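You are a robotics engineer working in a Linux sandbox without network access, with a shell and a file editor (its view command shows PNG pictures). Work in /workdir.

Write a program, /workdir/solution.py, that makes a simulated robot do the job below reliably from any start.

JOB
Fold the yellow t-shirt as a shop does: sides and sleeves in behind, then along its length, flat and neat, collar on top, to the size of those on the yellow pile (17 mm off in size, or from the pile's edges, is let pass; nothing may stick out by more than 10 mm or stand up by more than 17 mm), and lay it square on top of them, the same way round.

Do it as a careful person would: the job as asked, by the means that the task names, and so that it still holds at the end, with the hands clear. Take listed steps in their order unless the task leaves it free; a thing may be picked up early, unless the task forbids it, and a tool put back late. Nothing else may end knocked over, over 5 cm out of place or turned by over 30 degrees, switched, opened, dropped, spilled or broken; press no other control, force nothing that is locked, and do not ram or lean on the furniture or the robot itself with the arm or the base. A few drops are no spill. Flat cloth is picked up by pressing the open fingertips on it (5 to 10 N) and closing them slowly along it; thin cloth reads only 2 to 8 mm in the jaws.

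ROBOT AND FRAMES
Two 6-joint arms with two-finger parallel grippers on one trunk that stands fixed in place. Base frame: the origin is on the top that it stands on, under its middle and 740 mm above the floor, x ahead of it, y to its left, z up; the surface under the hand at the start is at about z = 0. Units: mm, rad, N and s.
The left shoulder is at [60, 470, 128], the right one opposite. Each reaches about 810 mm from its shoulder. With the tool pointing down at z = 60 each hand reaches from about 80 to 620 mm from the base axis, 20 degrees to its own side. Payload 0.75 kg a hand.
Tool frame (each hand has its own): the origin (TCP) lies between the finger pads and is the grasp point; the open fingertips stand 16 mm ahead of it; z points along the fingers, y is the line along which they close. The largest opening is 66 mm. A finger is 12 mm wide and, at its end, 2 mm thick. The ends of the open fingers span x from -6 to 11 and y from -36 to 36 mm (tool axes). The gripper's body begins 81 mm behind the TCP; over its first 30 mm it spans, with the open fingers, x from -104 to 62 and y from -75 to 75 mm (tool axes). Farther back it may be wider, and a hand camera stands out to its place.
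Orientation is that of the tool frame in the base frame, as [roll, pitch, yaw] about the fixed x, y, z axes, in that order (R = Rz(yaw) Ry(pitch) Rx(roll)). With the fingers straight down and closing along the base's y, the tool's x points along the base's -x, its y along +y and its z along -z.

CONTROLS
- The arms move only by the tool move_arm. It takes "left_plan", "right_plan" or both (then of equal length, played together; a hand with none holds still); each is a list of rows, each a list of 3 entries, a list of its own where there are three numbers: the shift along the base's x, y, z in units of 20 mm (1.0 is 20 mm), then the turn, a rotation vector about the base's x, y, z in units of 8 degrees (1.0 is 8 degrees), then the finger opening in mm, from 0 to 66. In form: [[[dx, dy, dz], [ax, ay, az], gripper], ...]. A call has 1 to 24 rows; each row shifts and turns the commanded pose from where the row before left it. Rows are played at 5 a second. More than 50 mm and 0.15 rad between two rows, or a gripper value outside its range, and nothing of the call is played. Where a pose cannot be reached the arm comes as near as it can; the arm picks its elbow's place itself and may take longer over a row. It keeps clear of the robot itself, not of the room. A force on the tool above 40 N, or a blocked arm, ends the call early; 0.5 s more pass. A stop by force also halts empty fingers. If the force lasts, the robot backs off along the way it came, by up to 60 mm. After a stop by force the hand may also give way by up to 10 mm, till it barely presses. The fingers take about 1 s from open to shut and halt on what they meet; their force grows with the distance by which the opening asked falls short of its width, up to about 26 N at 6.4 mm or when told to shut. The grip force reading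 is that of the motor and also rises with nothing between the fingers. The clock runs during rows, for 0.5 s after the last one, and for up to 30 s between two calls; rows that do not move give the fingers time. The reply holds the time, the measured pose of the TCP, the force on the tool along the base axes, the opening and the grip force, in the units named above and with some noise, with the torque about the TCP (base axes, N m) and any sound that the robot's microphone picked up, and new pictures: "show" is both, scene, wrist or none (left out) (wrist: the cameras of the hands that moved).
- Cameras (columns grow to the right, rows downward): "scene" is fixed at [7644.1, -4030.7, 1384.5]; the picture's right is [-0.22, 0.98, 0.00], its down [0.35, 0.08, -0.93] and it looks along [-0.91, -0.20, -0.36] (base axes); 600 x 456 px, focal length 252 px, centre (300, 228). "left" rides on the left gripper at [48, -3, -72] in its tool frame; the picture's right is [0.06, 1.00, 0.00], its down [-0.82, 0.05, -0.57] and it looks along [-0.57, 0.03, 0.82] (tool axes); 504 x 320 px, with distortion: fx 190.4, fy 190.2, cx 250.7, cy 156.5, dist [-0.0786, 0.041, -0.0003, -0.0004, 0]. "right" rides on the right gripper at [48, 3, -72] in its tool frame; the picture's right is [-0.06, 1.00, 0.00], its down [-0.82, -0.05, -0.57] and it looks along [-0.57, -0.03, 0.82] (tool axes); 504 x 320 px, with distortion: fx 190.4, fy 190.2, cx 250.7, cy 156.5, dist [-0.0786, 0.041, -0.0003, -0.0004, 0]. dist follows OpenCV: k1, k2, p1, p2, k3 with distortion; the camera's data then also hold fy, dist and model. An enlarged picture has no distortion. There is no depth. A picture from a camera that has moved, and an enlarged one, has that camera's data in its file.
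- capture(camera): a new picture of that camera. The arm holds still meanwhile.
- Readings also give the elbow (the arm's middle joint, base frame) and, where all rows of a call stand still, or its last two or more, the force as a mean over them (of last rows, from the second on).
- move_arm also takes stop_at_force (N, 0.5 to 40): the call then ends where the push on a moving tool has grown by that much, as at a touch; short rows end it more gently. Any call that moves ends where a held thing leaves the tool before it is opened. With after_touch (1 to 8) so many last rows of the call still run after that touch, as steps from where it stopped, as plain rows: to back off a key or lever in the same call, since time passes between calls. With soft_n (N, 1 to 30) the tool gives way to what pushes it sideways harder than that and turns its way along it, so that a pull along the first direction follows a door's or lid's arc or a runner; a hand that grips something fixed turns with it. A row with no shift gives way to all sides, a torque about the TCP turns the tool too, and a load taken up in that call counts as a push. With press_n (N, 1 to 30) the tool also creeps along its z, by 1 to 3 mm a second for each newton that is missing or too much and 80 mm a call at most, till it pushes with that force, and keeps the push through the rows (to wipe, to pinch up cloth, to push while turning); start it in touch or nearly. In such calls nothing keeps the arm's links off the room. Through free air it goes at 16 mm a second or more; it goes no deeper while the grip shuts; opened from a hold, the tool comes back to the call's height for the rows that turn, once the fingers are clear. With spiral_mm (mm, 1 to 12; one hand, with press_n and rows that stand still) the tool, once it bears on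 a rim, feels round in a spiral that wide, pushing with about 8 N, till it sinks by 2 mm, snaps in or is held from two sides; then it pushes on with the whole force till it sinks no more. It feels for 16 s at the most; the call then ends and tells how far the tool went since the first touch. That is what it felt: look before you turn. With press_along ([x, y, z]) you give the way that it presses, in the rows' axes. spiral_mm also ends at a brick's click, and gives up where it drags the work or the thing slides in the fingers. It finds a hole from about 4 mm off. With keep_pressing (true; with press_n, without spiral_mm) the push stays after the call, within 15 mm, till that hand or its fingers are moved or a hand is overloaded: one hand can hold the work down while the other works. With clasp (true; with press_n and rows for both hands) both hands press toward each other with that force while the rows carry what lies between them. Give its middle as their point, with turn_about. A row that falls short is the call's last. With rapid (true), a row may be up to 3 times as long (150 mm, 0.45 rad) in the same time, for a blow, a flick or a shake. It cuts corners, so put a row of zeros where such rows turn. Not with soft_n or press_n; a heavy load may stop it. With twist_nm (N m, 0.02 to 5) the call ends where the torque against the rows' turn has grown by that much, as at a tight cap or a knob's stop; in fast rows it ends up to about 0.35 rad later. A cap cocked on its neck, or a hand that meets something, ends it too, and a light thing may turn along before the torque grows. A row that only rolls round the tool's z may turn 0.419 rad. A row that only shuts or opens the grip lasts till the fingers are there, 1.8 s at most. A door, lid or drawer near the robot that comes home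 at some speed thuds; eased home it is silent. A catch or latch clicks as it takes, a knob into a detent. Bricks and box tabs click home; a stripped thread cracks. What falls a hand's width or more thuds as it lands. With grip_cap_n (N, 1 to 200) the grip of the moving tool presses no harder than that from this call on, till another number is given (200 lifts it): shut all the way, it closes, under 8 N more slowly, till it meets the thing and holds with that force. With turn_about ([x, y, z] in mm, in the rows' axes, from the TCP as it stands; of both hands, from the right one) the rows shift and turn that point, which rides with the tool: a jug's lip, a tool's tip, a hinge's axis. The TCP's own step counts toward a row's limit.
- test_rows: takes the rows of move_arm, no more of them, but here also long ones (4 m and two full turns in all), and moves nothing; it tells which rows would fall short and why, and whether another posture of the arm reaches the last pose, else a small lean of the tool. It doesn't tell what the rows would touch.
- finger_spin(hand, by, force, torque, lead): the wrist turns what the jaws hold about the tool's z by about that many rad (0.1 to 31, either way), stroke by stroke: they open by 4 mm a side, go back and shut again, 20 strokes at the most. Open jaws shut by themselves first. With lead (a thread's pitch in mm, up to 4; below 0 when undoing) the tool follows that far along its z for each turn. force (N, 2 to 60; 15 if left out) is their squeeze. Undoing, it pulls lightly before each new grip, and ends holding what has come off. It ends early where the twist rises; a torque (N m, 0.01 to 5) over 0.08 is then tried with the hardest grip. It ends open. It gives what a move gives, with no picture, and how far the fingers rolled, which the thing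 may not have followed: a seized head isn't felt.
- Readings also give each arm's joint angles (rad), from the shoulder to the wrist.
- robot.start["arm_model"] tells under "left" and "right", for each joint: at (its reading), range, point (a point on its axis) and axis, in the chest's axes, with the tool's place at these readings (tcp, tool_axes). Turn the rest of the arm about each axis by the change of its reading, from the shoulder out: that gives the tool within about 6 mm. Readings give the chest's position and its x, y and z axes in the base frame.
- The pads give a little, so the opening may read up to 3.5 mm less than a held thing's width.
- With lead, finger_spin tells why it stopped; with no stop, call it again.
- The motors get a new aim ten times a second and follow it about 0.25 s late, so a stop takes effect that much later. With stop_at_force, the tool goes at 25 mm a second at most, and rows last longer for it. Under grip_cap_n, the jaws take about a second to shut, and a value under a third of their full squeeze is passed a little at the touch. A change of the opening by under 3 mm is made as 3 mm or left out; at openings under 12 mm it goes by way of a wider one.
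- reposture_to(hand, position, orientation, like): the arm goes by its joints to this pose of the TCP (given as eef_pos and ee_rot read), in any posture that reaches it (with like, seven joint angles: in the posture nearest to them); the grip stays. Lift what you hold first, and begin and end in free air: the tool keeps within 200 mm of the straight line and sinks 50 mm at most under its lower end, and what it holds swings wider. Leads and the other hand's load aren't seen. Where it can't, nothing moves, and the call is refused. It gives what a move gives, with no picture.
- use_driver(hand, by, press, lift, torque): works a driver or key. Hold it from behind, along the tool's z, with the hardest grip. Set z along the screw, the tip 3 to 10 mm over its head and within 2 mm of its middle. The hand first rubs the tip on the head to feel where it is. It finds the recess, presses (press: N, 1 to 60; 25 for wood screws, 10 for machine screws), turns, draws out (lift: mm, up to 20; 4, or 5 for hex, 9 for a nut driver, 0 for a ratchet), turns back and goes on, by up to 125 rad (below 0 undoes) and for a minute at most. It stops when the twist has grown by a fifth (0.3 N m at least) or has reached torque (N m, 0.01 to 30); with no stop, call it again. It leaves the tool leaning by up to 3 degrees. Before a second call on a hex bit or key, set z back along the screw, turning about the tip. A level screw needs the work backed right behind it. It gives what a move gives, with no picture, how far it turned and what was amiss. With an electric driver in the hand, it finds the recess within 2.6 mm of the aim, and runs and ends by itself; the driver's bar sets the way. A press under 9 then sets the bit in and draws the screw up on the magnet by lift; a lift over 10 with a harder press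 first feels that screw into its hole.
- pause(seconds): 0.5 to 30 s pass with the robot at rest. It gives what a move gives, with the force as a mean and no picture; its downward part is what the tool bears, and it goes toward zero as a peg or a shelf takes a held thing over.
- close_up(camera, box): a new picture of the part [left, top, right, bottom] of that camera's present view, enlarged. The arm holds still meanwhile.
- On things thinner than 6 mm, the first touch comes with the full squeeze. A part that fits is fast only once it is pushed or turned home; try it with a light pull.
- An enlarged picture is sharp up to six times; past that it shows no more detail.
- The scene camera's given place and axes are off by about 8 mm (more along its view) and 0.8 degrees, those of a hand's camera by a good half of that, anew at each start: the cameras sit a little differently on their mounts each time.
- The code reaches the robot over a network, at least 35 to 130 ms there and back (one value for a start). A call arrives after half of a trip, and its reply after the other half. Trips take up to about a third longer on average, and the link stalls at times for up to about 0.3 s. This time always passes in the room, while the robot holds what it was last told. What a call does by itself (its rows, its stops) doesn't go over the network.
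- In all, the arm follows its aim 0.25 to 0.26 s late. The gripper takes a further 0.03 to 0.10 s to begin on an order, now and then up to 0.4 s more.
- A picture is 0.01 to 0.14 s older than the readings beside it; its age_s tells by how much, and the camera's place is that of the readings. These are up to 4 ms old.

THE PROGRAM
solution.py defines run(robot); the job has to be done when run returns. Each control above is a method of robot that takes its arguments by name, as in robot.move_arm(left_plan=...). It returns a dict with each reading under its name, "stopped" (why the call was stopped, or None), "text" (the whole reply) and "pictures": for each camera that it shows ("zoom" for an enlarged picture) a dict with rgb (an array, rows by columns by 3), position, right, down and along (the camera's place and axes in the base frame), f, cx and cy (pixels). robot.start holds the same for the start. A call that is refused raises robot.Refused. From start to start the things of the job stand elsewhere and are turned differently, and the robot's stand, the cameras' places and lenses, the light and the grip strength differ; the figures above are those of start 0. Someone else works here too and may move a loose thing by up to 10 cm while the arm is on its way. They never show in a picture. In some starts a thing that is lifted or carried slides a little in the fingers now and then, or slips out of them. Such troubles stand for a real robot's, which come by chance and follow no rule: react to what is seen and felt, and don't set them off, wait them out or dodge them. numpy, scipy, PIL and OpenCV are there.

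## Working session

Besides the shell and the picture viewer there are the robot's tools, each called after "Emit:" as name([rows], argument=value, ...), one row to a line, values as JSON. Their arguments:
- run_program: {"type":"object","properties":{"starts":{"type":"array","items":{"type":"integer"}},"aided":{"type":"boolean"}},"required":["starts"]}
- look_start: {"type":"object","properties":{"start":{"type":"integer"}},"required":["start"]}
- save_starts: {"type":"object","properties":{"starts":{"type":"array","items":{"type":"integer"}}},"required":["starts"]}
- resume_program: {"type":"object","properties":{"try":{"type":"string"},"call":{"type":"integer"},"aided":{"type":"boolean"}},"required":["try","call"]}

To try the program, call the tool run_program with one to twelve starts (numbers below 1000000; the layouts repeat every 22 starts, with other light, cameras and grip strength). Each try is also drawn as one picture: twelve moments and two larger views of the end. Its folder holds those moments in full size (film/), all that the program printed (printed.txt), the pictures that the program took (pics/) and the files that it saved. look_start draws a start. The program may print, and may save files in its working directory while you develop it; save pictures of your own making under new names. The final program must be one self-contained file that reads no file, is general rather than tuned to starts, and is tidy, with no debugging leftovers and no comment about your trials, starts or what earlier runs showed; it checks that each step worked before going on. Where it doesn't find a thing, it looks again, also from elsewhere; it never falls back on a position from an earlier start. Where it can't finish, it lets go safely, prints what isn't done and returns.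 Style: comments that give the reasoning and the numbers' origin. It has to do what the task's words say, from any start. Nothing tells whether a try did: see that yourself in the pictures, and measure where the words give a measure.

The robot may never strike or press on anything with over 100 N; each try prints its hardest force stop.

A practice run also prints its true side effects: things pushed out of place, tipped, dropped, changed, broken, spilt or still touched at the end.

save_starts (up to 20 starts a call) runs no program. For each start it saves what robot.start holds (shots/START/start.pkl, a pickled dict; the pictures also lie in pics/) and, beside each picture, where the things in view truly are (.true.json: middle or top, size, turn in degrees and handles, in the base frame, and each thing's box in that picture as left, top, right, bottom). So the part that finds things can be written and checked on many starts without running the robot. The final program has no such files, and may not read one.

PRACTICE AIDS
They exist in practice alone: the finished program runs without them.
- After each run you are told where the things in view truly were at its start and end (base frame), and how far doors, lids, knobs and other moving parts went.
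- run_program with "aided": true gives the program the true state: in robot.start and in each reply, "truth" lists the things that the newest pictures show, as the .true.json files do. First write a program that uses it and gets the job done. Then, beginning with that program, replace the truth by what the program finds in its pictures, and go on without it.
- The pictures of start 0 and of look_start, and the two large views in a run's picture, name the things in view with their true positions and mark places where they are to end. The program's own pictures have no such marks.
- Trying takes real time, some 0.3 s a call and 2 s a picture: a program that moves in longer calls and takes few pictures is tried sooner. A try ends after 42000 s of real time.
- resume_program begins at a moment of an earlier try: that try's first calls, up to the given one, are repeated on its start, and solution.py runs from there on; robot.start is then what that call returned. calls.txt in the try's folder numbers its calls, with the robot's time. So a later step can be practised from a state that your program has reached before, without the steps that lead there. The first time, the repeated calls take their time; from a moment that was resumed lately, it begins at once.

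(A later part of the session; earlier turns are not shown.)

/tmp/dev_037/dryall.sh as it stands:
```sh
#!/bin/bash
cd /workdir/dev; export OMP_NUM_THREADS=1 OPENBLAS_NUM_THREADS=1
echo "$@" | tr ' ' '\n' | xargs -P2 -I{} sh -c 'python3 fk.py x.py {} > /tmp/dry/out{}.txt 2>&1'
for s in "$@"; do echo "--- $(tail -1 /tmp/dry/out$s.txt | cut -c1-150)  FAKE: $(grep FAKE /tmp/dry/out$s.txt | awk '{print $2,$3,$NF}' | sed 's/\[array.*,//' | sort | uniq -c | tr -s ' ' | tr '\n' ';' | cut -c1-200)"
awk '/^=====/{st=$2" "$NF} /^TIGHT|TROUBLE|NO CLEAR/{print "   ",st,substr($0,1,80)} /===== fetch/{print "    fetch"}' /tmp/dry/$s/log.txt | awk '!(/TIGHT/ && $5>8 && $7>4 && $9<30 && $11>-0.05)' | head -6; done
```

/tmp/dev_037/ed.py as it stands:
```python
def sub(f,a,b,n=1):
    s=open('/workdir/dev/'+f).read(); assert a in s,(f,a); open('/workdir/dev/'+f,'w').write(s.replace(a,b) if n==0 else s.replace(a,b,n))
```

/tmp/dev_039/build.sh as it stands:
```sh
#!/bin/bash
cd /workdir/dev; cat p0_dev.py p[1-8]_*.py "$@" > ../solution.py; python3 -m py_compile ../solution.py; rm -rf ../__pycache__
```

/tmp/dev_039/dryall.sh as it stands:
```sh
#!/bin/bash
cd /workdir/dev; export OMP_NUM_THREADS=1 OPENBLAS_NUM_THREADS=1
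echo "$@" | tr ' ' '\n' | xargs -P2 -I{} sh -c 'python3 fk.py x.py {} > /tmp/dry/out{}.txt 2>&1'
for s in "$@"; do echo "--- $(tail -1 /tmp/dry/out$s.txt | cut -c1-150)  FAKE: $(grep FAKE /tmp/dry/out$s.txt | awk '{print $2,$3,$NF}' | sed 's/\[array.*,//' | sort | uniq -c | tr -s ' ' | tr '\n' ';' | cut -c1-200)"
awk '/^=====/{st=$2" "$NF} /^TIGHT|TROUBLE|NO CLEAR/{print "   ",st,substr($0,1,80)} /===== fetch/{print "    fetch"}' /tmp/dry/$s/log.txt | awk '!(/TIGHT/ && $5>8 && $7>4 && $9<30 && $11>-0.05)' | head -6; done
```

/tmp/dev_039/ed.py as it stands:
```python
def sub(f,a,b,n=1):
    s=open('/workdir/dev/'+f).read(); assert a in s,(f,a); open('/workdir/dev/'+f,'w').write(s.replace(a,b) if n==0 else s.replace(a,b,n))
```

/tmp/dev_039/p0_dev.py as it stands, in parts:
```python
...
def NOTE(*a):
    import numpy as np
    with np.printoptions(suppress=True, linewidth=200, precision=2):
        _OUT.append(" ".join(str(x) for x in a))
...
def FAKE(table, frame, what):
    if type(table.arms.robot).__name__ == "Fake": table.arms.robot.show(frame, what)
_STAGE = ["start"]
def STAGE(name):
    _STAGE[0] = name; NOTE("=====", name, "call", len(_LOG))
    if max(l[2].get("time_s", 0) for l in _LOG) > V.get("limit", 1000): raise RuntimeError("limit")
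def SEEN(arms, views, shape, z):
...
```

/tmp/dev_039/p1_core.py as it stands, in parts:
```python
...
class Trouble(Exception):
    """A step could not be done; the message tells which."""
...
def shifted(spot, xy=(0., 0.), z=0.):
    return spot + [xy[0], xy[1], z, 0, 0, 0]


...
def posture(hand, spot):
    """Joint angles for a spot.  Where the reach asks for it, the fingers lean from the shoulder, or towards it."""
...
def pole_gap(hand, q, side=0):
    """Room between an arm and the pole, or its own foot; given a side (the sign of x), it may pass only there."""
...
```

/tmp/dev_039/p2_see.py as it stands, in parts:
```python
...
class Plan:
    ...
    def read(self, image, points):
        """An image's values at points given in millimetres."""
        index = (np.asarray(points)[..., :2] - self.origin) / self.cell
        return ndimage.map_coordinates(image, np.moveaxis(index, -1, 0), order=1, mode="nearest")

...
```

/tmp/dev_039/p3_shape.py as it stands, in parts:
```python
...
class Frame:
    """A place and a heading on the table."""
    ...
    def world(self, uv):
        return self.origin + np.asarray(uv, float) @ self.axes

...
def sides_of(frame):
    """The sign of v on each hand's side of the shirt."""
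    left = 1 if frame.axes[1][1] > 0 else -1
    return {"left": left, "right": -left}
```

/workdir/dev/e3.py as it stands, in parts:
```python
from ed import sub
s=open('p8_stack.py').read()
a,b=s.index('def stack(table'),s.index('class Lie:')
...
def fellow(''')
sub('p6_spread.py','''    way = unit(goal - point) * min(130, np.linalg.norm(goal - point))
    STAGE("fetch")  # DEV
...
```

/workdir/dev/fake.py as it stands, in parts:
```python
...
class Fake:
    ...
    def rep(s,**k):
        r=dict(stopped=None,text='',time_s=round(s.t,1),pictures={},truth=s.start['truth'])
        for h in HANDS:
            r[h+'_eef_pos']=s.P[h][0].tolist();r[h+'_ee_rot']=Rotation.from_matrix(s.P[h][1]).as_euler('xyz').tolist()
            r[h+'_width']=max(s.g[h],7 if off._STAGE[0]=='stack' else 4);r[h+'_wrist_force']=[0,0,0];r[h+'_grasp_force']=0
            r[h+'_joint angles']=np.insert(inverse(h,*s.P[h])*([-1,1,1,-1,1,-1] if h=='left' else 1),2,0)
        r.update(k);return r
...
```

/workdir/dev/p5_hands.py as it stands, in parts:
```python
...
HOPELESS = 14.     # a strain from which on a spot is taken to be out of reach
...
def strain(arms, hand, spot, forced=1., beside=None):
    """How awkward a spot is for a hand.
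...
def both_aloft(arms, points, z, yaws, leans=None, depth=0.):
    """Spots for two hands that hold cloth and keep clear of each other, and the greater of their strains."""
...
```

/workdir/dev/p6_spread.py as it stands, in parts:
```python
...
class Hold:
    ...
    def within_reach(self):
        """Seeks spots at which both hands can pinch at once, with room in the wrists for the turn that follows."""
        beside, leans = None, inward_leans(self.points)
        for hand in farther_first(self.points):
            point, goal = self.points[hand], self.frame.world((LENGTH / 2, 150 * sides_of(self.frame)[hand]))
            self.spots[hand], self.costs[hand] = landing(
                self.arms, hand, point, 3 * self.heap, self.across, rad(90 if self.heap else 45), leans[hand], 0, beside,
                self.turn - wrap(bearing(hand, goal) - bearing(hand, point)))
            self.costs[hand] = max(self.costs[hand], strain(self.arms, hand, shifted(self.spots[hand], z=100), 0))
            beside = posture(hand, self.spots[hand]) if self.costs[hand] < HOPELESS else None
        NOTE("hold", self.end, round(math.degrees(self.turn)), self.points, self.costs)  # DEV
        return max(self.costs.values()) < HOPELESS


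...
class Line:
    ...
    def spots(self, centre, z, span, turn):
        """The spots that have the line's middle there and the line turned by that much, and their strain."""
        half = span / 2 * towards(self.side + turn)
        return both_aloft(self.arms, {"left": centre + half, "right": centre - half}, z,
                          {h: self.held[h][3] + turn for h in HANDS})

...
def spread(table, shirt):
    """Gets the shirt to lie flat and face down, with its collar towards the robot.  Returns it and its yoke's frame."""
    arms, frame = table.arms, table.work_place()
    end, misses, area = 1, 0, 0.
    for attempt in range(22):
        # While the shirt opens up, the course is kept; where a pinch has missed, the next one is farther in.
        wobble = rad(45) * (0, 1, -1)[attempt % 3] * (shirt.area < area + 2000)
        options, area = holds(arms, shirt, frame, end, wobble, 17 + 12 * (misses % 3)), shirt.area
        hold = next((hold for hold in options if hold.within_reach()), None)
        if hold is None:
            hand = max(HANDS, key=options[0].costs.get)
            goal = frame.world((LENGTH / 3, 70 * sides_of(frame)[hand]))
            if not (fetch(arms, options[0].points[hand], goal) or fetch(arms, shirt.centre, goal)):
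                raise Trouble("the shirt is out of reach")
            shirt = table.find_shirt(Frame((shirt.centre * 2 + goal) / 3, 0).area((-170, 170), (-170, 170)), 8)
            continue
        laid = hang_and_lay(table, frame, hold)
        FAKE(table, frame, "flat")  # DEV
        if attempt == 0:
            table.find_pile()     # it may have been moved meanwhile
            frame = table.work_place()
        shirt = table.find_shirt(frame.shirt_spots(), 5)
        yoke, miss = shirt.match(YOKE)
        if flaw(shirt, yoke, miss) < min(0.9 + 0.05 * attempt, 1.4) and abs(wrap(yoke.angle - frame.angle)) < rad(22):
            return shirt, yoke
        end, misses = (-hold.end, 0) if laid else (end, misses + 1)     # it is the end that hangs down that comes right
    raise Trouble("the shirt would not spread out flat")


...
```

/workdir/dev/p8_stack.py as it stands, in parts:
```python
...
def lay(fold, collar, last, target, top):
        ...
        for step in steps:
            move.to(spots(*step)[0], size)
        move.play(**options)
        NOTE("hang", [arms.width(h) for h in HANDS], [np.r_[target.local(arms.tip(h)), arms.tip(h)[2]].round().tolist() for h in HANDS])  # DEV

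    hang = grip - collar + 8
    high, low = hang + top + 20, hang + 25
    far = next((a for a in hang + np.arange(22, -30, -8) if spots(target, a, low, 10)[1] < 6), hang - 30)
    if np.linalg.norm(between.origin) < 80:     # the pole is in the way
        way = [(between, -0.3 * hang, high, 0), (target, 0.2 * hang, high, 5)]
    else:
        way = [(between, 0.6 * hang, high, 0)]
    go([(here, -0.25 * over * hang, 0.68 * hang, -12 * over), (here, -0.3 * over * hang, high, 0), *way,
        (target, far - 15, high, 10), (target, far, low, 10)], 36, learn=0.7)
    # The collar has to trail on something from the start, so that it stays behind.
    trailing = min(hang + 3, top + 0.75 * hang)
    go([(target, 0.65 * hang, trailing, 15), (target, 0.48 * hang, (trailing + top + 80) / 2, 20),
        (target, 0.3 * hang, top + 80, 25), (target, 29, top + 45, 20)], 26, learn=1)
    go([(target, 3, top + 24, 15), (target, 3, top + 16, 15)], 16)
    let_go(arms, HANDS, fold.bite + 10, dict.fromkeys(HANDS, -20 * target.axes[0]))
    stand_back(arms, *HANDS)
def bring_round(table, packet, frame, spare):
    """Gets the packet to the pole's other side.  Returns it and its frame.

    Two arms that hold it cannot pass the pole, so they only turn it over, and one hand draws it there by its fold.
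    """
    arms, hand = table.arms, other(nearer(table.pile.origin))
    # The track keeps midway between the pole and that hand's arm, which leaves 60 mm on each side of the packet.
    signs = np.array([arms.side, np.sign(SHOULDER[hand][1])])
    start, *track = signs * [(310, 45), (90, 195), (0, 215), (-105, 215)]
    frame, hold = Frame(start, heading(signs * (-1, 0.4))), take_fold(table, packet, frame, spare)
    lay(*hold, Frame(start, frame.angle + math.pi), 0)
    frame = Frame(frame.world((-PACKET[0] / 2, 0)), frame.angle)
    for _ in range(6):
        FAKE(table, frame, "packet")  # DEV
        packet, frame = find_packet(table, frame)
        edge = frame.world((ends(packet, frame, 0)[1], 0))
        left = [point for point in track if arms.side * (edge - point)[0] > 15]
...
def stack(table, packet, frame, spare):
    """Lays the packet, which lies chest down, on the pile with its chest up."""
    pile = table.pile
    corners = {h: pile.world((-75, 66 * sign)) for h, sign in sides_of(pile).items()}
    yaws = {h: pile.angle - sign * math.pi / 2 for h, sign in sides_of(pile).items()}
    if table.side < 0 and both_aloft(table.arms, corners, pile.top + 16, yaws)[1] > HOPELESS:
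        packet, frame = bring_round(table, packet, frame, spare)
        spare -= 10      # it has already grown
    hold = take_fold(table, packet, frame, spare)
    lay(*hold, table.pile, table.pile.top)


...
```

```bash
cd /workdir/dev && cat > e4.py <<'EOF'
from ed import sub
sub('fake.py',"off._STAGE[0]=='stack'","off._STAGE[0] in('stack','draw')")
s=open('p8_stack.py').read()
a,b=s.index('    pile = table.pile\n    corners'),s.index('        packet, frame = bring_round')
s=s[:a]+'''    arms, pile, strains = table.arms, table.pile, []
    yaws = {h: pile.angle - sign * math.pi / 2 for h, sign in sides_of(pile).items()}
    for arms.side in (-table.side, table.side):      # how well the arms reach both ends of the pile from there
        strains.append(max(both_aloft(arms, {h: pile.world((u, 66 * sign)) for h, sign in sides_of(pile).items()}, z, yaws)[1]
                           for u, z in ((-75, pile.top + 16), (100, 220))))
    NOTE("sides", strains)  # DEV
    if strains[0] < HOPELESS < strains[1]:
'''+s[b:]
open('p8_stack.py','w').write(s)
sub('p6_spread.py','''            self.costs[hand] = max(self.costs[hand], strain(self.arms, hand, shifted(self.spots[hand], z=100), 0))
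''','''            if min(pole_gap(hand, posture(hand, shifted(self.spots[hand], z=z)), self.arms.side) for z in (0, 100)) < 12:
                self.costs[hand] += HOPELESS
''')
EOF
python3 e4.py && ./dryall.sh 17 21 15 4; grep -h "^sides" /tmp/dry/{17,21,15,4}/log.txt;  grep -n "=====\|TIGHT\|^grip\|TROUBLE\|^packet\|CRASH\|^hold\|^hang\|way" /tmp/dry/17/log.txt | sed 's/np.float64//g; s/array//g' | grep -v "smooth\|= side" | cut -c1-160 | head -70
```

```text
--- 17 sim time 871 cpu 66  FAKE: 
    fetch
    fetch
    fetch
    fetch
    fetch
    fetch
--- 21 sim time 319 cpu 26  FAKE: 
--- 15 sim time 328 cpu 25  FAKE: 
--- 4 sim time 317 cpu 25  FAKE: 
sides [np.float64(1.0518788592668236), np.float64(32.19295561417899)]
sides [np.float64(30.254258331799576), np.float64(2.7347694487566665)]
sides [np.float64(32.05604993695794), np.float64(2.250000000000046)]
sides [np.float64(34.10606816266408), np.float64(1.4210854715202004e-13)]
32:hold -1 -39 {'left': ([ -42. , -108.5]), 'right': ([  82.5, -254. ])} {'left': (22.111985881661248), 'right': (2.8859099365492185)}
33:hold -1 141 {'left': ([  82.5, -254. ]), 'right': ([ -42. , -108.5])} {'left': (55.6112244312924), 'right': (1.6178259622613662)}
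34:===== fetch call 75
48:hold -1 -37 {'left': ([ -45.24, -107.75]), 'right': ([  76.26, -257.75])} {'left': (21.9664054365841), 'right': (2.6233975696023406)}
49:hold -1 143 {'left': ([  76.26, -257.75]), 'right': ([ -45.24, -107.75])} {'left': (54.85252265671426), 'right': (1.6399409730523518)}
50:===== fetch call 96
65:hold -1 -37 {'left': ([ -45.32, -107.17]), 'right': ([  76.18, -257.17])} {'left': (22.0534447838335), 'right': (2.6222616543680375)}
66:hold -1 143 {'left': ([  76.18, -257.17]), 'right': ([ -45.32, -107.17])} {'left': (55.108337264266055), 'right': (1.6389573200736995)}
67:===== fetch call 118
82:hold -1 -38 {'left': ([ -45.34, -107.22]), 'right': ([  79.16, -254.22])} {'left': (21.7070246851907), 'right': (2.7850597421814953)}
83:hold -1 142 {'left': ([  79.16, -254.22]), 'right': ([ -45.34, -107.22])} {'left': (55.78443278160368), 'right': (1.6190661698388442)}
84:===== fetch call 140
99:hold -1 -38 {'left': ([ -45.33, -107.21]), 'right': ([  79.17, -254.21])} {'left': (21.707052683102827), 'right': (2.7852123080852653)}
100:hold -1 142 {'left': ([  79.17, -254.21]), 'right': ([ -45.33, -107.21])} {'left': (55.78196807993672), 'right': (1.6190377591102787)}
101:===== fetch call 162
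116:hold -1 -38 {'left': ([ -45.34, -107.21]), 'right': ([  79.16, -254.21])} {'left': (21.707065264426006), 'right': (2.785094599464678)}
117:hold -1 142 {'left': ([  79.16, -254.21]), 'right': ([ -45.34, -107.21])} {'left': (55.78061316844701), 'right': (1.6190447409692685)}
118:===== fetch call 184
133:hold -1 -38 {'left': ([ -45.33, -107.21]), 'right': ([  79.17, -254.21])} {'left': (21.707053946988736), 'right': (2.7852233826704644)}
134:hold -1 142 {'left': ([  79.17, -254.21]), 'right': ([ -45.33, -107.21])} {'left': (55.781862360346416), 'right': (1.6190360325441215)}
135:===== fetch call 206
150:hold -1 -38 {'left': ([ -45.33, -107.2 ]), 'right': ([  79.17, -254.2 ])} {'left': (21.707113046920675), 'right': (2.7852165745279773)}
151:hold -1 142 {'left': ([  79.17, -254.2 ]), 'right': ([ -45.33, -107.2 ])} {'left': (55.77622187717693), 'right': (1.6190109240536343)}
152:===== fetch call 228
167:hold -1 -38 {'left': ([ -45.33, -107.2 ]), 'right': ([  79.17, -254.2 ])} {'left': (21.707077170432186), 'right': (2.7852269099136233)}
168:hold -1 142 {'left': ([  79.17, -254.2 ]), 'right': ([ -45.33, -107.2 ])} {'left': (55.779654326027575), 'right': (1.6190255088048877)}
169:===== fetch call 250
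184:hold -1 -38 {'left': ([ -45.33, -107.2 ]), 'right': ([  79.17, -254.2 ])} {'left': (21.7071058063284), 'right': (2.7852347894212537)}
185:hold -1 142 {'left': ([  79.17, -254.2 ]), 'right': ([ -45.33, -107.2 ])} {'left': (55.77693604491539), 'right': (1.6190121573646303)}
186:===== fetch call 272
201:hold -1 -38 {'left': ([ -45.33, -107.21]), 'right': ([  79.17, -254.21])} {'left': (21.707066441499627), 'right': (2.7852641559335076)}
202:hold -1 142 {'left': ([  79.17, -254.21]), 'right': ([ -45.33, -107.21])} {'left': (55.780826405819525), 'right': (1.619026709246989)}
203:===== fetch call 294
218:hold -1 -38 {'left': ([ -45.33, -107.19]), 'right': ([  79.17, -254.19])} {'left': (21.707120672423812), 'right': (2.7852427016375962)}
219:hold -1 142 {'left': ([  79.17, -254.19]), 'right': ([ -45.33, -107.19])} {'left': (55.77553119188824), 'right': (1.6190057624445187)}
220:===== fetch call 316
235:hold -1 -38 {'left': ([ -45.33, -107.21]), 'right': ([  79.17, -254.21])} {'left': (21.707066666158674), 'right': (2.785192345716651)}
236:hold -1 142 {'left': ([  79.17, -254.21]), 'right': ([ -45.33, -107.21])} {'left': (55.780609335791695), 'right': (1.6190337645471766)}
237:===== fetch call 338
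252:hold -1 -38 {'left': ([ -45.33, -107.19]), 'right': ([  79.17, -254.19])} {'left': (21.707121525274058), 'right': (2.7851958850656704)}
253:hold -1 142 {'left': ([  79.17, -254.19]), 'right': ([ -45.33, -107.19])} {'left': (55.775386446913124), 'right': (1.6190094121223093)}
254:===== fetch call 360
269:hold -1 -38 {'left': ([ -45.34, -107.21]), 'right': ([  79.16, -254.21])} {'left': (21.707067234249003), 'right': (2.7851604303915902)}
270:hold -1 142 {'left': ([  79.16, -254.21]), 'right': ([ -45.34, -107.21])} {'left': (55.78051285869582), 'right': (1.619036900205697)}
271:===== fetch call 382
286:hold -1 -38 {'left': ([ -45.33, -107.2 ]), 'right': ([  79.17, -254.2 ])} {'left': (21.70707798356468), 'right': (2.7852514087843865)}
287:hold -1 142 {'left': ([  79.17, -254.2 ]), 'right': ([ -45.33, -107.2 ])} {'left': (55.77960934349928), 'right': (1.6190225557595521)}
288:===== fetch call 404
303:hold -1 -38 {'left': ([ -45.33, -107.21]), 'right': ([  79.17, -254.21])} {'left': (21.707062426446363), 'right': (2.785328360859885)}
304:hold -1 142 {'left': ([  79.17, -254.21]), 'right': ([ -45.33, -107.21])} {'left': (55.781193149161794), 'right': (1.6190212421573058)}
305:===== fetch call 426
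320:hold -1 -38 {'left': ([ -45.33, -107.2 ]), 'right': ([  79.17, -254.2 ])} {'left': (21.707118697830794), 'right': (2.7852852107762125)}
321:hold -1 142 {'left': ([  79.17, -254.2 ]), 'right': ([ -45.33, -107.2 ])} {'left': (55.77577572672472), 'right': (1.6190010642105968)}
322:===== fetch call 448
337:hold -1 -38 {'left': ([ -45.33, -107.21]), 'right': ([  79.17, -254.21])} {'left': (21.707065350055093), 'right': (2.7852206866577456)}
338:hold -1 142 {'left': ([  79.17, -254.21]), 'right': ([ -45.33, -107.21])} {'left': (55.78077233629808), 'right': (1.6190313347823237)}
339:===== fetch call 470
354:hold -1 -38 {'left': ([ -45.33, -107.19]), 'right': ([  79.17, -254.19])} {'left': (21.707120647706848), 'right': (2.785214777746808)}
355:hold -1 142 {'left': ([  79.17, -254.19]), 'right': ([ -45.33, -107.19])} {'left': (55.77549513057745), 'right': (1.6190077923400064)}
356:===== fetch call 492
371:hold -1 -38 {'left': ([ -45.34, -107.21]), 'right': ([  79.16, -254.21])} {'left': (21.70706664932738), 'right': (2.785173026245637)}
372:hold -1 142 {'left': ([  79.16, -254.21]), 'right': ([ -45.34, -107.21])} {'left': (55.78058530402296), 'right': (1.6190358203204198)}
373:===== fetch call 514
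388:hold -1 -38 {'left': ([ -45.34, -107.19]), 'right': ([  79.16, -254.19])} {'left': (21.707121514269957), 'right': (2.785181952570391)}
389:hold -1 142 {'left': ([  79.16, -254.19]), 'right': ([ -45.34, -107.19])} {'left': (55.775370419254024), 'right': (1.6190107825873121)}
390:===== fetch call 536
404:TROUBLE the shirt would not spread out flat
413:===== unfold call 587
432:hold 1 0 {'left': ([-503.37,  122.94]), 'right': ([-494.37, -150.06])} {'left': (2.255821664637656), 'right': (1.63934135208513)}
433:===== hang heap=False end=1 call 619
```

```bash
cd /workdir/dev && python3 - <<'EOF'
from ed import sub
sub('p6_spread.py','''                raise Trouble("the shirt is out of reach")
''','''                raise Trouble("the shirt is out of reach")
            FAKE(table, Frame(shirt.centre + (0.5 * (goal - shirt.centre)[0], 0), 2.4), "heap")  # DEV
''')
EOF
./dryall.sh 17; awk '/===== length/{f=1} f||/=====|TIGHT/' /tmp/dry/17/log.txt | grep "=====\|TIGHT\|^grip\|TROUBLE\|^packet\|CRASH\|^hang\|way\|^seen" | sed 's/np.float64//g; s/array//g' | grep -v "smooth\|= side" | cut -c1-130 | head -62
```

```text
--- 17 sim time 493 cpu 34  FAKE: 
    fetch
    fetch
    fetch
    fetch
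    length 482 TIGHT arms 38 pole 23 intrusion 0 joints -0.05
    stack 579 TIGHT arms 6 pole 28 intrusion 0 joints 0.01
===== fetch call 75
===== fetch call 97
===== fetch call 116
===== fetch call 138
===== hang heap=True end=-1 call 160
===== length call 482
grip right [-486.03  -73.52    0.      1.94   -0.13    0.6 ] 2.401190412300486
grip left [-490.09   46.78    0.     -1.9    -0.14   -0.71] 3.363995641459435
   way 35 0.0 {'left': ([-0.23, -0.63, -0.75]), 'right': ([-0.17,  0.56, -0.81])}
   way 105 0.0 {'left': ([-0.04, -0.47, -0.88]), 'right': ([-0.06,  0.46, -0.88])}
   way 160 0.0 {'left': ([-0.09, -0.47, -0.88]), 'right': ([-0.12,  0.46, -0.88])}
   way 60 0.0 {'left': ([-0.17, -0.47, -0.87]), 'right': ([-0.18,  0.46, -0.87])}
   way 24 0.0 {'left': ([-0.19, -0.47, -0.86]), 'right': ([-0.21,  0.46, -0.87])}
TIGHT arms 38 pole 23 intrusion 0 joints -0.05
seen 16 length area 39316 centre [-198.82   -3.97]
packet [-84.03  -0.81] -3.12 214 [224. 190.] [1. 1.] [182. 182. 183. 183. 182.]
===== stack call 517
grip right [-270.12  -71.53    0.      1.6     0.1     0.  ] 0.18635612828659712
grip left [-276.9    52.88    0.     -1.66    0.07   -0.36] 0.8130831036746593
   way 35 0.1 {'left': ([ 0.02, -0.46, -0.89]), 'right': ([-0.09,  0.57, -0.82])}
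grips {'left': ([190.41, -66.1 ]), 'right': ([187.86,  65.9 ])} 6.796050053489822 220.86769009512466
   way 215 0.0 {'right': ([-0.26,  0.68, -0.69]), 'left': ([-0.33, -0.37, -0.87])}
   way 129 0.1 {'left': ([ 0.21, -0.46, -0.86]), 'right': ([ 0.12,  0.57, -0.81])}
   way 210 0.1 {'left': ([ 0.01, -0.47, -0.89]), 'right': ([-0.13,  0.52, -0.84])}
   way 210 0.0 {'left': ([-0.08, -0.46, -0.89]), 'right': ([ 0.02,  0.51, -0.86])}
   way 210 0.0 {'right': ([-0.2 ,  0.65, -0.73]), 'left': ([-0.33, -0.37, -0.87])}
   way 215 0.0 {'right': ([-0.26,  0.68, -0.69]), 'left': ([-0.33, -0.37, -0.87])}
hang [7, 7] [[136.0, -65.0, 216.0], [124.0, 65.0, 220.0]]
   way 143 0.1 {'left': ([-0.4 , -0.33, -0.85]), 'right': ([ 0.05,  0.58, -0.81])}
   way 111 0.1 {'left': ([-0.47, -0.3 , -0.83]), 'right': ([-0.07,  0.64, -0.76])}
   way 80 0.1 {'left': ([-0.54, -0.27, -0.8 ]), 'right': ([-0.08,  0.57, -0.82])}
   way 45 0.1 {'left': ([-0.47, -0.3 , -0.83]), 'right': ([-0.  ,  0.55, -0.84])}
hang [7, 7] [[-57.0, -62.0, 38.0], [-51.0, 58.0, 19.0]]
   way 24 0.1 {'left': ([-0.4 , -0.33, -0.85]), 'right': ([ 0.05,  0.58, -0.81])}
   way 16 0.1 {'left': ([-0.4 , -0.33, -0.85]), 'right': ([-0.12,  0.62, -0.78])}
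hang [7, 7] [[-76.0, -60.0, 16.0], [-76.0, 59.0, 19.0]]
seen 17 stack area 40000 centre [-313.09  -43.07]
===== draw call 554
seen 18 draw area 38554 centre [  25.6  -198.76]
packet [ -86.15 -173.45] -0.22 215 [225. 185.] [0. 1.] [180. 179. 179. 179. 178.]
===== stack call 579
grip right [  84.98 -279.83    0.      1.35   -0.1     0.02] 0.003707283048906662
grip left [ 112.34 -156.31    0.      4.61   -0.19   -0.79] 9.544113089405183
   way 35 2.6 {'left': ([-0.1 , -0.46, -0.89]), 'right': ([ 0.7 ,  0.07, -0.71])}
grips {'left': ([188.82,  66.12]), 'right': ([190.42, -65.88])} 6.492423841588511 221.5362754978013
   way 216 0.1 {'right': ([-0.38,  0.44, -0.82]), 'left': ([-0.08, -0.49, -0.87])}
   way 130 0.1 {'left': ([-0.3 , -0.41, -0.86]), 'right': ([ 0.04,  0.49, -0.87])}
   way 273 0.0 {'left': ([-0.1 , -0.58, -0.81]), 'right': ([ 0.1 ,  0.45, -0.89])}
   way 273 0.1 {'right': ([ 0.01,  0.47, -0.89]), 'left': ([ 0.1 , -0.52, -0.84])}
   way 273 0.0 {'right': ([-0.14,  0.71, -0.69]), 'left': ([-0.  , -0.39, -0.92])}
   way 273 0.1 {'right': ([-0.39,  0.57, -0.72]), 'left': ([-0.08, -0.49, -0.87])}
   way 216 0.1 {'right': ([-0.38,  0.44, -0.82]), 'left': ([-0.08, -0.49, -0.87])}
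hang [7, 7] [[135.0, -64.0, 208.0], [132.0, 58.0, 222.0]]
   way 194 0.1 {'right': ([-0.33,  0.45, -0.83]), 'left': ([-0.05, -0.5 , -0.86])}
   way 168 0.4 {'right': ([-0.4 ,  0.43, -0.81]), 'left': ([ 0.07, -0.46, -0.89])}
   way 142 0.1 {'right': ([-0.47,  0.44, -0.76]), 'left': ([-0.42, -0.53, -0.73])}
   way 107 0.1 {'right': ([-0.4 ,  0.44, -0.81]), 'left': ([-0.35, -0.56, -0.75])}
TIGHT arms 6 pole 28 intrusion 0 joints 0.01
hang [7, 7] [[-57.0, -62.0, 106.0], [-59.0, 58.0, 110.0]]
   way 86 0.3 {'right': ([-0.32,  0.44, -0.84]), 'left': ([-0.16, -0.5 , -0.85])}
   way 78 2.0 {'right': ([-0.32,  0.44, -0.84]), 'left': ([-0.29, -0.49, -0.82])}
hang [7, 7] [[-81.0, -57.0, 84.0], [-77.0, 60.0, 78.0]]
```

```bash
cd /workdir/dev && python3 - <<'EOF'
from ed import sub
sub('p8_stack.py','[(310, 45), (90, 195), (0, 215), (-105, 215)]','[(310, 45), (90, 190), (0, 205), (-160, 180)]')
sub('p8_stack.py',"# The track keeps midway between the pole and that hand's arm, which leaves 60 mm on each side of the packet.","# The track leads between the pole and that hand's arm, with 50 mm to spare on each side of the packet.")
EOF
./dryall.sh 17 | grep -v fetch; awk '/===== draw/{f=1} f' /tmp/dry/17/log.txt | grep "=====\|TIGHT\|^grip\|TROUBLE\|^packet\|CRASH\|^hang\|way\|^seen" | sed 's/np.float64//g; s/array//g' | grep -v "smooth\|= side" | cut -c1-130 | head -24
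```

```text
--- 17 sim time 491 cpu 33  FAKE: 
    length 482 TIGHT arms 38 pole 23 intrusion 0 joints -0.05
    stack 578 TIGHT arms 8 pole 27 intrusion 0 joints 0.01
===== draw call 554
seen 18 draw area 40396 centre [  79.84 -177.1 ]
packet [ -35.98 -174.32] -0.02 220 [230. 193.] [1. 3.] [177. 180. 186. 188. 188.]
===== stack call 578
grip right [ 153.08 -245.06    0.      1.55   -0.1     0.  ] 0.09349896994605225
grip left [ 157.62 -120.19    0.      4.69   -0.12   -0.49] 1.0554596000497887
   way 35 0.1 {'left': ([-0.02, -0.47, -0.89]), 'right': ([ 0.08,  0.57, -0.82])}
grips {'left': ([192.14,  65.54]), 'right': ([190.6 , -66.46])} 3.754269698121197 223.78219076011908
   way 221 0.3 {'right': ([-0.38,  0.44, -0.81]), 'left': ([-0.08, -0.49, -0.87])}
   way 133 0.1 {'left': ([-0.21, -0.46, -0.86]), 'right': ([-0.18,  0.58, -0.79])}
   way 278 0.1 {'left': ([-0.01, -0.5 , -0.87]), 'right': ([ 0.14,  0.46, -0.87])}
   way 278 0.1 {'right': ([-0.04,  0.46, -0.89]), 'left': ([-0.03, -0.57, -0.82])}
   way 278 0.0 {'right': ([-0.14,  0.72, -0.68]), 'left': ([-0.  , -0.4 , -0.92])}
   way 278 0.4 {'right': ([-0.46,  0.59, -0.67]), 'left': ([-0.08, -0.49, -0.87])}
   way 221 0.3 {'right': ([-0.38,  0.44, -0.81]), 'left': ([-0.08, -0.49, -0.87])}
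hang [7, 7] [[138.0, -64.0, 213.0], [134.0, 59.0, 227.0]]
   way 199 0.1 {'right': ([-0.33,  0.46, -0.83]), 'left': ([-0.03, -0.52, -0.85])}
   way 170 0.4 {'right': ([-0.4 ,  0.43, -0.81]), 'left': ([ 0.07, -0.46, -0.89])}
   way 142 0.1 {'right': ([-0.47,  0.44, -0.76]), 'left': ([-0.42, -0.55, -0.72])}
   way 107 0.1 {'right': ([-0.4 ,  0.44, -0.81]), 'left': ([-0.3 , -0.6 , -0.74])}
TIGHT arms 8 pole 27 intrusion 0 joints 0.01
hang [7, 7] [[-58.0, -61.0, 107.0], [-61.0, 59.0, 110.0]]
   way 86 0.3 {'right': ([-0.32,  0.45, -0.84]), 'left': ([-0.13, -0.49, -0.86])}
   way 78 1.0 {'right': ([-0.32,  0.44, -0.84]), 'left': ([ 0.27, -0.25, -0.93])}
```

```bash
cd /workdir/dev && python3 - <<'EOF'
from ed import sub
sub('p8_stack.py','''    if np.linalg.norm(between.origin) < 80:     # the pole is in the way
        way = [(between, -0.3 * hang, high, 0), (target, 0.2 * hang, high, 5)]
    else:
        way = [(between, 0.6 * hang, high, 0)]
''','''    # A packet that has been brought round still has to pass in front of the pole.
    way = [(between, 0.6 * hang, high, 0)] if over > 0 else [(between, -0.3 * hang, high, 0), (target, 0.2 * hang, high, 5)]
''')
sub('p0_dev.py','V.get("limit", 1000)','V.get("limit", 1200)')
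EOF
./dryall.sh 17 0 | grep -v fetch; ./build.sh x.py
```

```text
--- 17 sim time 491 cpu 34  FAKE: 
    length 482 TIGHT arms 38 pole 23 intrusion 0 joints -0.05
    stack 578 TIGHT arms 8 pole 27 intrusion 0 joints 0.01
--- 0 sim time 329 cpu 25  FAKE: 
```

Emit:
run_program(starts=[435,457,479,501,422,444,419,420,421,423,425,426], aided=true)

```text
start 435: the program ran to its end; ended at 829 s after 767 calls; force stops 0; side effects: none; picture: runs/040_start435/film.png
truly, at the start (base frame, mm): 
truly, at the end (base frame, mm): yellow t-shirt middle [43.0, 236.0, 73.0], its own corners (two of the hem, then the upper outer ends) [[-30.0, 217.0, 68.0], [-49.0, 239.0, 72.0], [-15.0, 190.0, 77.0], [16.0, 237.0, 68.0]], the middle of its top edge [-74.0, 221.0, 64.0], 29% lying open; folded yellow t-shirt middle [38.0, 229.0, 52.0], turned 100.0 degrees; folded yellow t-shirt middle [37.0, 228.0, 31.0], turned 101.0 degrees; folded yellow t-shirt middle [32.0, 235.0, 10.0], turned 99.0 degrees
The shirt is folded and lies on the pile.

start 457: the program ran to its end; ended at 1123 s after 1022 calls; force stops 0; side effects: none; picture: runs/040_start457/film.png
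truly, at the start (base frame, mm): 
truly, at the end (base frame, mm): yellow t-shirt middle [51.0, 232.0, 74.0], its own corners (two of the hem, then the upper outer ends) [[-8.0, 175.0, 70.0], [-35.0, 251.0, 70.0], [-2.0, 212.0, 74.0], [43.0, 240.0, 67.0]], the middle of its top edge [-68.0, 204.0, 64.0], 30% lying open; folded yellow t-shirt middle [38.0, 229.0, 52.0], turned 100.0 degrees; folded yellow t-shirt middle [37.0, 228.0, 31.0], turned 101.0 degrees; folded yellow t-shirt middle [32.0, 235.0, 10.0], turned 99.0 degrees
The shirt is folded and lies on the pile.

start 479: the program ran to its end; ended at 1213 s after 1128 calls; force stops 0; side effects: none; picture: runs/040_start479/film.png
truly, at the start (base frame, mm): yellow t-shirt middle [20.0, -179.0, 24.0], its own corners (two of the hem, then the upper outer ends) [[22.0, -209.0, 1.0], [38.0, -189.0, 1.0], [5.0, -126.0, 1.0], [97.0, -208.0, 7.0]], the middle of its top edge [-40.0, -169.0, 10.0], 23% lying open; folded yellow t-shirt middle [38.0, 229.0, 52.0], turned 100.0 degrees; folded yellow t-shirt middle [37.0, 228.0, 31.0], turned 101.0 degrees; folded yellow t-shirt middle [32.0, 235.0, 10.0], turned 99.0 degrees
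truly, at the end (base frame, mm): yellow t-shirt middle [42.0, 236.0, 77.0], its own corners (two of the hem, then the upper outer ends) [[-41.0, 213.0, 83.0], [-55.0, 269.0, 68.0], [-15.0, 240.0, 70.0], [9.0, 239.0, 67.0]], the middle of its top edge [-72.0, 211.0, 65.0], 27% lying open; folded yellow t-shirt middle [38.0, 229.0, 52.0], turned 100.0 degrees; folded yellow t-shirt middle [37.0, 228.0, 31.0], turned 101.0 degrees; folded yellow t-shirt middle [32.0, 235.0, 10.0], turned 99.0 degrees
Beginning again: the folded shirt is 18 mm off in size.
crash

start 501: the program ran to its end; ended at 935 s after 886 calls; force stops 0; side effects: none; picture: runs/040_start501/film.png
truly, at the start (base frame, mm): 
truly, at the end (base frame, mm): yellow t-shirt middle [53.0, 234.0, 75.0], its own corners (two of the hem, then the upper outer ends) [[-44.0, 213.0, 69.0], [-18.0, 231.0, 77.0], [-5.0, 220.0, 78.0], [22.0, 183.0, 72.0]], the middle of its top edge [-57.0, 202.0, 64.0], 27% lying open; folded yellow t-shirt middle [38.0, 229.0, 52.0], turned 100.0 degrees; folded yellow t-shirt middle [37.0, 228.0, 31.0], turned 101.0 degrees; folded yellow t-shirt middle [32.0, 235.0, 10.0], turned 99.0 degrees
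The shirt is folded and lies on the pile.

start 422: the program ran to its end; ended at 336 s after 354 calls; force stops 0; side effects: none; picture: runs/040_start422/film.png
truly, at the start (base frame, mm): yellow t-shirt middle [45.0, 149.0, 24.0], its own corners (two of the hem, then the upper outer ends) [[23.0, 170.0, 1.0], [25.0, 145.0, 1.0], [90.0, 119.0, 1.0], [-32.0, 120.0, 7.0]], the middle of its top edge [97.0, 181.0, 10.0], 23% lying open; tape roll middle [534.0, -348.0, 24.0], turned -77.0 degrees; forme leaflet middle [617.0, -627.0, 133.0], turned 13.0 degrees; folded yellow t-shirt middle [222.0, -191.0, 52.0], turned -67.0 degrees; folded yellow t-shirt middle [221.0, -186.0, 31.0], turned -66.0 degrees; folded yellow t-shirt middle [229.0, -189.0, 10.0], turned -69.0 degrees; card box middle [536.0, 688.0, 18.0], turned 98.0 degrees; wood type e block middle [466.0, -864.0, 12.0], turned 13.0 degrees; card box middle [754.0, -278.0, 18.0], turned 111.0 degrees
truly, at the end (base frame, mm): yellow t-shirt middle [214.0, -193.0, 75.0], its own corners (two of the hem, then the upper outer ends) [[263.0, -96.0, 68.0], [299.0, -213.0, 68.0], [242.0, -169.0, 77.0], [235.0, -160.0, 67.0]], the middle of its top edge [326.0, -151.0, 64.0], 30% lying open; folded yellow t-shirt middle [222.0, -191.0, 52.0], turned -67.0 degrees; folded yellow t-shirt middle [221.0, -186.0, 31.0], turned -66.0 degrees; folded yellow t-shirt middle [229.0, -189.0, 10.0], turned -69.0 degrees
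The shirt is folded and lies on the pile.

start 444: the program ran to its end; ended at 430 s after 390 calls; force stops 0; side effects: none; picture: runs/040_start444/film.png
truly, at the start (base frame, mm): yellow t-shirt middle [45.0, 149.0, 24.0], its own corners (two of the hem, then the upper outer ends) [[23.0, 170.0, 1.0], [25.0, 145.0, 1.0], [90.0, 119.0, 1.0], [-32.0, 120.0, 7.0]], the middle of its top edge [97.0, 181.0, 10.0], 23% lying open; tape roll middle [534.0, -348.0, 24.0], turned -77.0 degrees; forme leaflet middle [617.0, -627.0, 133.0], turned 13.0 degrees; folded yellow t-shirt middle [222.0, -191.0, 52.0], turned -67.0 degrees; folded yellow t-shirt middle [229.0, -189.0, 10.0], turned -69.0 degrees; wood type e block middle [466.0, -864.0, 12.0], turned 13.0 degrees; card box middle [754.0, -278.0, 18.0], turned 111.0 degrees
truly, at the end (base frame, mm): yellow t-shirt middle [214.0, -197.0, 75.0], its own corners (two of the hem, then the upper outer ends) [[295.0, -117.0, 65.0], [309.0, -193.0, 68.0], [264.0, -173.0, 76.0], [278.0, -219.0, 83.0]], the middle of its top edge [306.0, -148.0, 64.0], 26% lying open; folded yellow t-shirt middle [222.0, -191.0, 52.0], turned -67.0 degrees; folded yellow t-shirt middle [221.0, -186.0, 31.0], turned -66.0 degrees; folded yellow t-shirt middle [229.0, -189.0, 10.0], turned -69.0 degrees
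The shirt is folded and lies on the pile.

start 419: the program ran to its end; ended at 819 s after 845 calls; force stops 0; side effects: none; picture: runs/040_start419/film.png
truly, at the start (base frame, mm): yellow t-shirt middle [175.0, 46.0, 24.0], its own corners (two of the hem, then the upper outer ends) [[181.0, 76.0, 1.0], [161.0, 61.0, 1.0], [177.0, -8.0, 1.0], [108.0, 93.0, 7.0]], the middle of its top edge [231.0, 22.0, 10.0], 23% lying open; tape roll middle [490.0, -533.0, 24.0], turned -94.0 degrees; card box middle [721.0, -528.0, 18.0], turned 94.0 degrees; forme leaflet middle [491.0, -825.0, 133.0], turned -4.0 degrees
truly, at the end (base frame, mm): yellow t-shirt middle [192.0, -209.0, 74.0], its own corners (two of the hem, then the upper outer ends) [[281.0, -204.0, 72.0], [248.0, -270.0, 75.0], [226.0, -257.0, 71.0], [243.0, -181.0, 82.0]], the middle of its top edge [309.0, -247.0, 57.0], 29% lying open; folded yellow t-shirt middle [197.0, -208.0, 52.0], turned -109.0 degrees; folded yellow t-shirt middle [194.0, -212.0, 31.0], turned -108.0 degrees; folded yellow t-shirt middle [198.0, -218.0, 10.0], turned -111.0 degrees
The shirt is folded and lies on the pile.

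start 420: the program ran to its end; ended at 904 s after 937 calls; force stops 0; side effects: none; picture: runs/040_start420/film.png
truly, at the start (base frame, mm): yellow t-shirt middle [111.0, 208.0, 24.0], its own corners (two of the hem, then the upper outer ends) [[93.0, 232.0, 1.0], [91.0, 207.0, 1.0], [152.0, 172.0, 1.0], [31.0, 190.0, 7.0]], the middle of its top edge [167.0, 232.0, 10.0], 23% lying open; tape roll middle [543.0, -297.0, 24.0], turned -76.0 degrees; forme leaflet middle [634.0, -574.0, 133.0], turned 14.0 degrees; folded yellow t-shirt middle [255.0, -171.0, 52.0], turned -82.0 degrees; folded yellow t-shirt middle [255.0, -176.0, 31.0], turned -81.0 degrees; folded yellow t-shirt middle [262.0, -182.0, 10.0], turned -84.0 degrees; wood type e block middle [489.0, -815.0, 12.0], turned 14.0 degrees; flower ornament middle [425.0, -831.0, 12.0], turned 14.0 degrees; wood type f block middle [361.0, -848.0, 12.0], turned 14.0 degrees
truly, at the end (base frame, mm): yellow t-shirt middle [250.0, -178.0, 76.0], its own corners (two of the hem, then the upper outer ends) [[333.0, -157.0, 67.0], [323.0, -164.0, 76.0], [288.0, -139.0, 88.0], [278.0, -221.0, 81.0]], the middle of its top edge [363.0, -138.0, 64.0], 28% lying open; folded yellow t-shirt middle [255.0, -171.0, 52.0], turned -82.0 degrees; folded yellow t-shirt middle [255.0, -176.0, 31.0], turned -81.0 degrees; folded yellow t-shirt middle [262.0, -182.0, 10.0], turned -84.0 degrees
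Beginning again: the folded shirt lies 16 mm from an edge of the pile.
The shirt is folded and lies on the pile.

start 421: the program ran to its end; ended at 383 s after 390 calls; force stops 0; side effects: none; picture: runs/040_start421/film.png
truly, at the start (base frame, mm): yellow t-shirt middle [75.0, 173.0, 24.0], its own corners (two of the hem, then the upper outer ends) [[70.0, 203.0, 1.0], [56.0, 182.0, 1.0], [95.0, 123.0, 1.0], [-5.0, 195.0, 7.0]], the middle of its top edge [136.0, 169.0, 10.0], 23% lying open; tape roll middle [561.0, -355.0, 24.0], turned -83.0 degrees; forme leaflet middle [617.0, -641.0, 133.0], turned 7.0 degrees; folded yellow t-shirt middle [175.0, -168.0, 52.0], turned -98.0 degrees; folded yellow t-shirt middle [173.0, -173.0, 31.0], turned -97.0 degrees; folded yellow t-shirt middle [178.0, -177.0, 10.0], turned -100.0 degrees; wood type e block middle [443.0, -862.0, 12.0], turned 7.0 degrees; flower ornament middle [378.0, -871.0, 12.0], turned 7.0 degrees
truly, at the end (base frame, mm): yellow t-shirt middle [166.0, -166.0, 74.0], its own corners (two of the hem, then the upper outer ends) [[264.0, -147.0, 71.0], [236.0, -200.0, 76.0], [206.0, -140.0, 77.0], [190.0, -206.0, 79.0]], the middle of its top edge [284.0, -170.0, 64.0], 28% lying open; folded yellow t-shirt middle [175.0, -168.0, 52.0], turned -98.0 degrees; folded yellow t-shirt middle [173.0, -173.0, 31.0], turned -97.0 degrees; folded yellow t-shirt middle [178.0, -177.0, 10.0], turned -100.0 degrees
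The shirt is folded and lies on the pile.

start 423: the program ran to its end; ended at 520 s after 491 calls; force stops 0; side effects: none; picture: runs/040_start423/film.png
truly, at the start (base frame, mm): yellow t-shirt middle [175.0, 26.0, 24.0], its own corners (two of the hem, then the upper outer ends) [[165.0, 55.0, 1.0], [155.0, 32.0, 1.0], [201.0, -22.0, 1.0], [93.0, 37.0, 7.0]], the middle of its top edge [235.0, 29.0, 10.0], 23% lying open; tape roll middle [458.0, -570.0, 24.0], turned -94.0 degrees; card box middle [688.0, -566.0, 18.0], turned 94.0 degrees; forme leaflet middle [457.0, -862.0, 133.0], turned -4.0 degrees
truly, at the end (base frame, mm): yellow t-shirt middle [192.0, -212.0, 75.0], its own corners (two of the hem, then the upper outer ends) [[270.0, -222.0, 71.0], [247.0, -283.0, 64.0], [215.0, -269.0, 74.0], [240.0, -214.0, 73.0]], the middle of its top edge [300.0, -270.0, 60.0], 28% lying open; folded yellow t-shirt middle [197.0, -212.0, 52.0], turned -124.0 degrees; folded yellow t-shirt middle [194.0, -207.0, 31.0], turned -123.0 degrees; folded yellow t-shirt middle [196.0, -216.0, 10.0], turned -126.0 degrees
The shirt is folded and lies on the pile.

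start 425: the program ran to its end; ended at 365 s after 370 calls; force stops 0; side effects: none; picture: runs/040_start425/film.png
truly, at the start (base frame, mm): yellow t-shirt middle [133.0, 127.0, 24.0], its own corners (two of the hem, then the upper outer ends) [[142.0, 156.0, 1.0], [120.0, 143.0, 1.0], [128.0, 73.0, 1.0], [71.0, 182.0, 7.0]], the middle of its top edge [185.0, 97.0, 10.0], 23% lying open; tape roll middle [468.0, -520.0, 24.0], turned -97.0 degrees; card box middle [699.0, -528.0, 18.0], turned 91.0 degrees; forme leaflet middle [452.0, -811.0, 133.0], turned -7.0 degrees; folded yellow t-shirt middle [226.0, -151.0, 52.0], turned -99.0 degrees
truly, at the end (base frame, mm): yellow t-shirt middle [219.0, -147.0, 74.0], its own corners (two of the hem, then the upper outer ends) [[299.0, -126.0, 78.0], [289.0, -228.0, 64.0], [267.0, -117.0, 86.0], [252.0, -187.0, 68.0]], the middle of its top edge [342.0, -165.0, 64.0], 29% lying open; folded yellow t-shirt middle [226.0, -151.0, 52.0], turned -99.0 degrees; folded yellow t-shirt middle [225.0, -152.0, 31.0], turned -98.0 degrees; folded yellow t-shirt middle [230.0, -160.0, 10.0], turned -101.0 degrees
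The shirt is folded and lies on the pile.

start 426: the program ran to its end; ended at 467 s after 470 calls; force stops 0; side effects: none; picture: runs/040_start426/film.png
truly, at the start (base frame, mm): tape roll middle [467.0, -464.0, 24.0], turned -94.0 degrees; forme leaflet middle [465.0, -756.0, 133.0], turned -4.0 degrees; folded yellow t-shirt middle [239.0, -199.0, 52.0], turned -126.0 degrees; card box middle [698.0, -461.0, 18.0], turned 94.0 degrees; folded yellow t-shirt middle [236.0, -194.0, 31.0], turned -125.0 degrees; folded yellow t-shirt middle [237.0, -202.0, 10.0], turned -128.0 degrees
truly, at the end (base frame, mm): yellow t-shirt middle [234.0, -191.0, 75.0], its own corners (two of the hem, then the upper outer ends) [[304.0, -223.0, 73.0], [285.0, -273.0, 64.0], [296.0, -180.0, 78.0], [254.0, -228.0, 76.0]], the middle of its top edge [339.0, -261.0, 63.0], 30% lying open; folded yellow t-shirt middle [239.0, -199.0, 52.0], turned -126.0 degrees; folded yellow t-shirt middle [236.0, -194.0, 31.0], turned -125.0 degrees; folded yellow t-shirt middle [237.0, -202.0, 10.0], turned -128.0 degrees
The shirt is folded and lies on the pile.
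```

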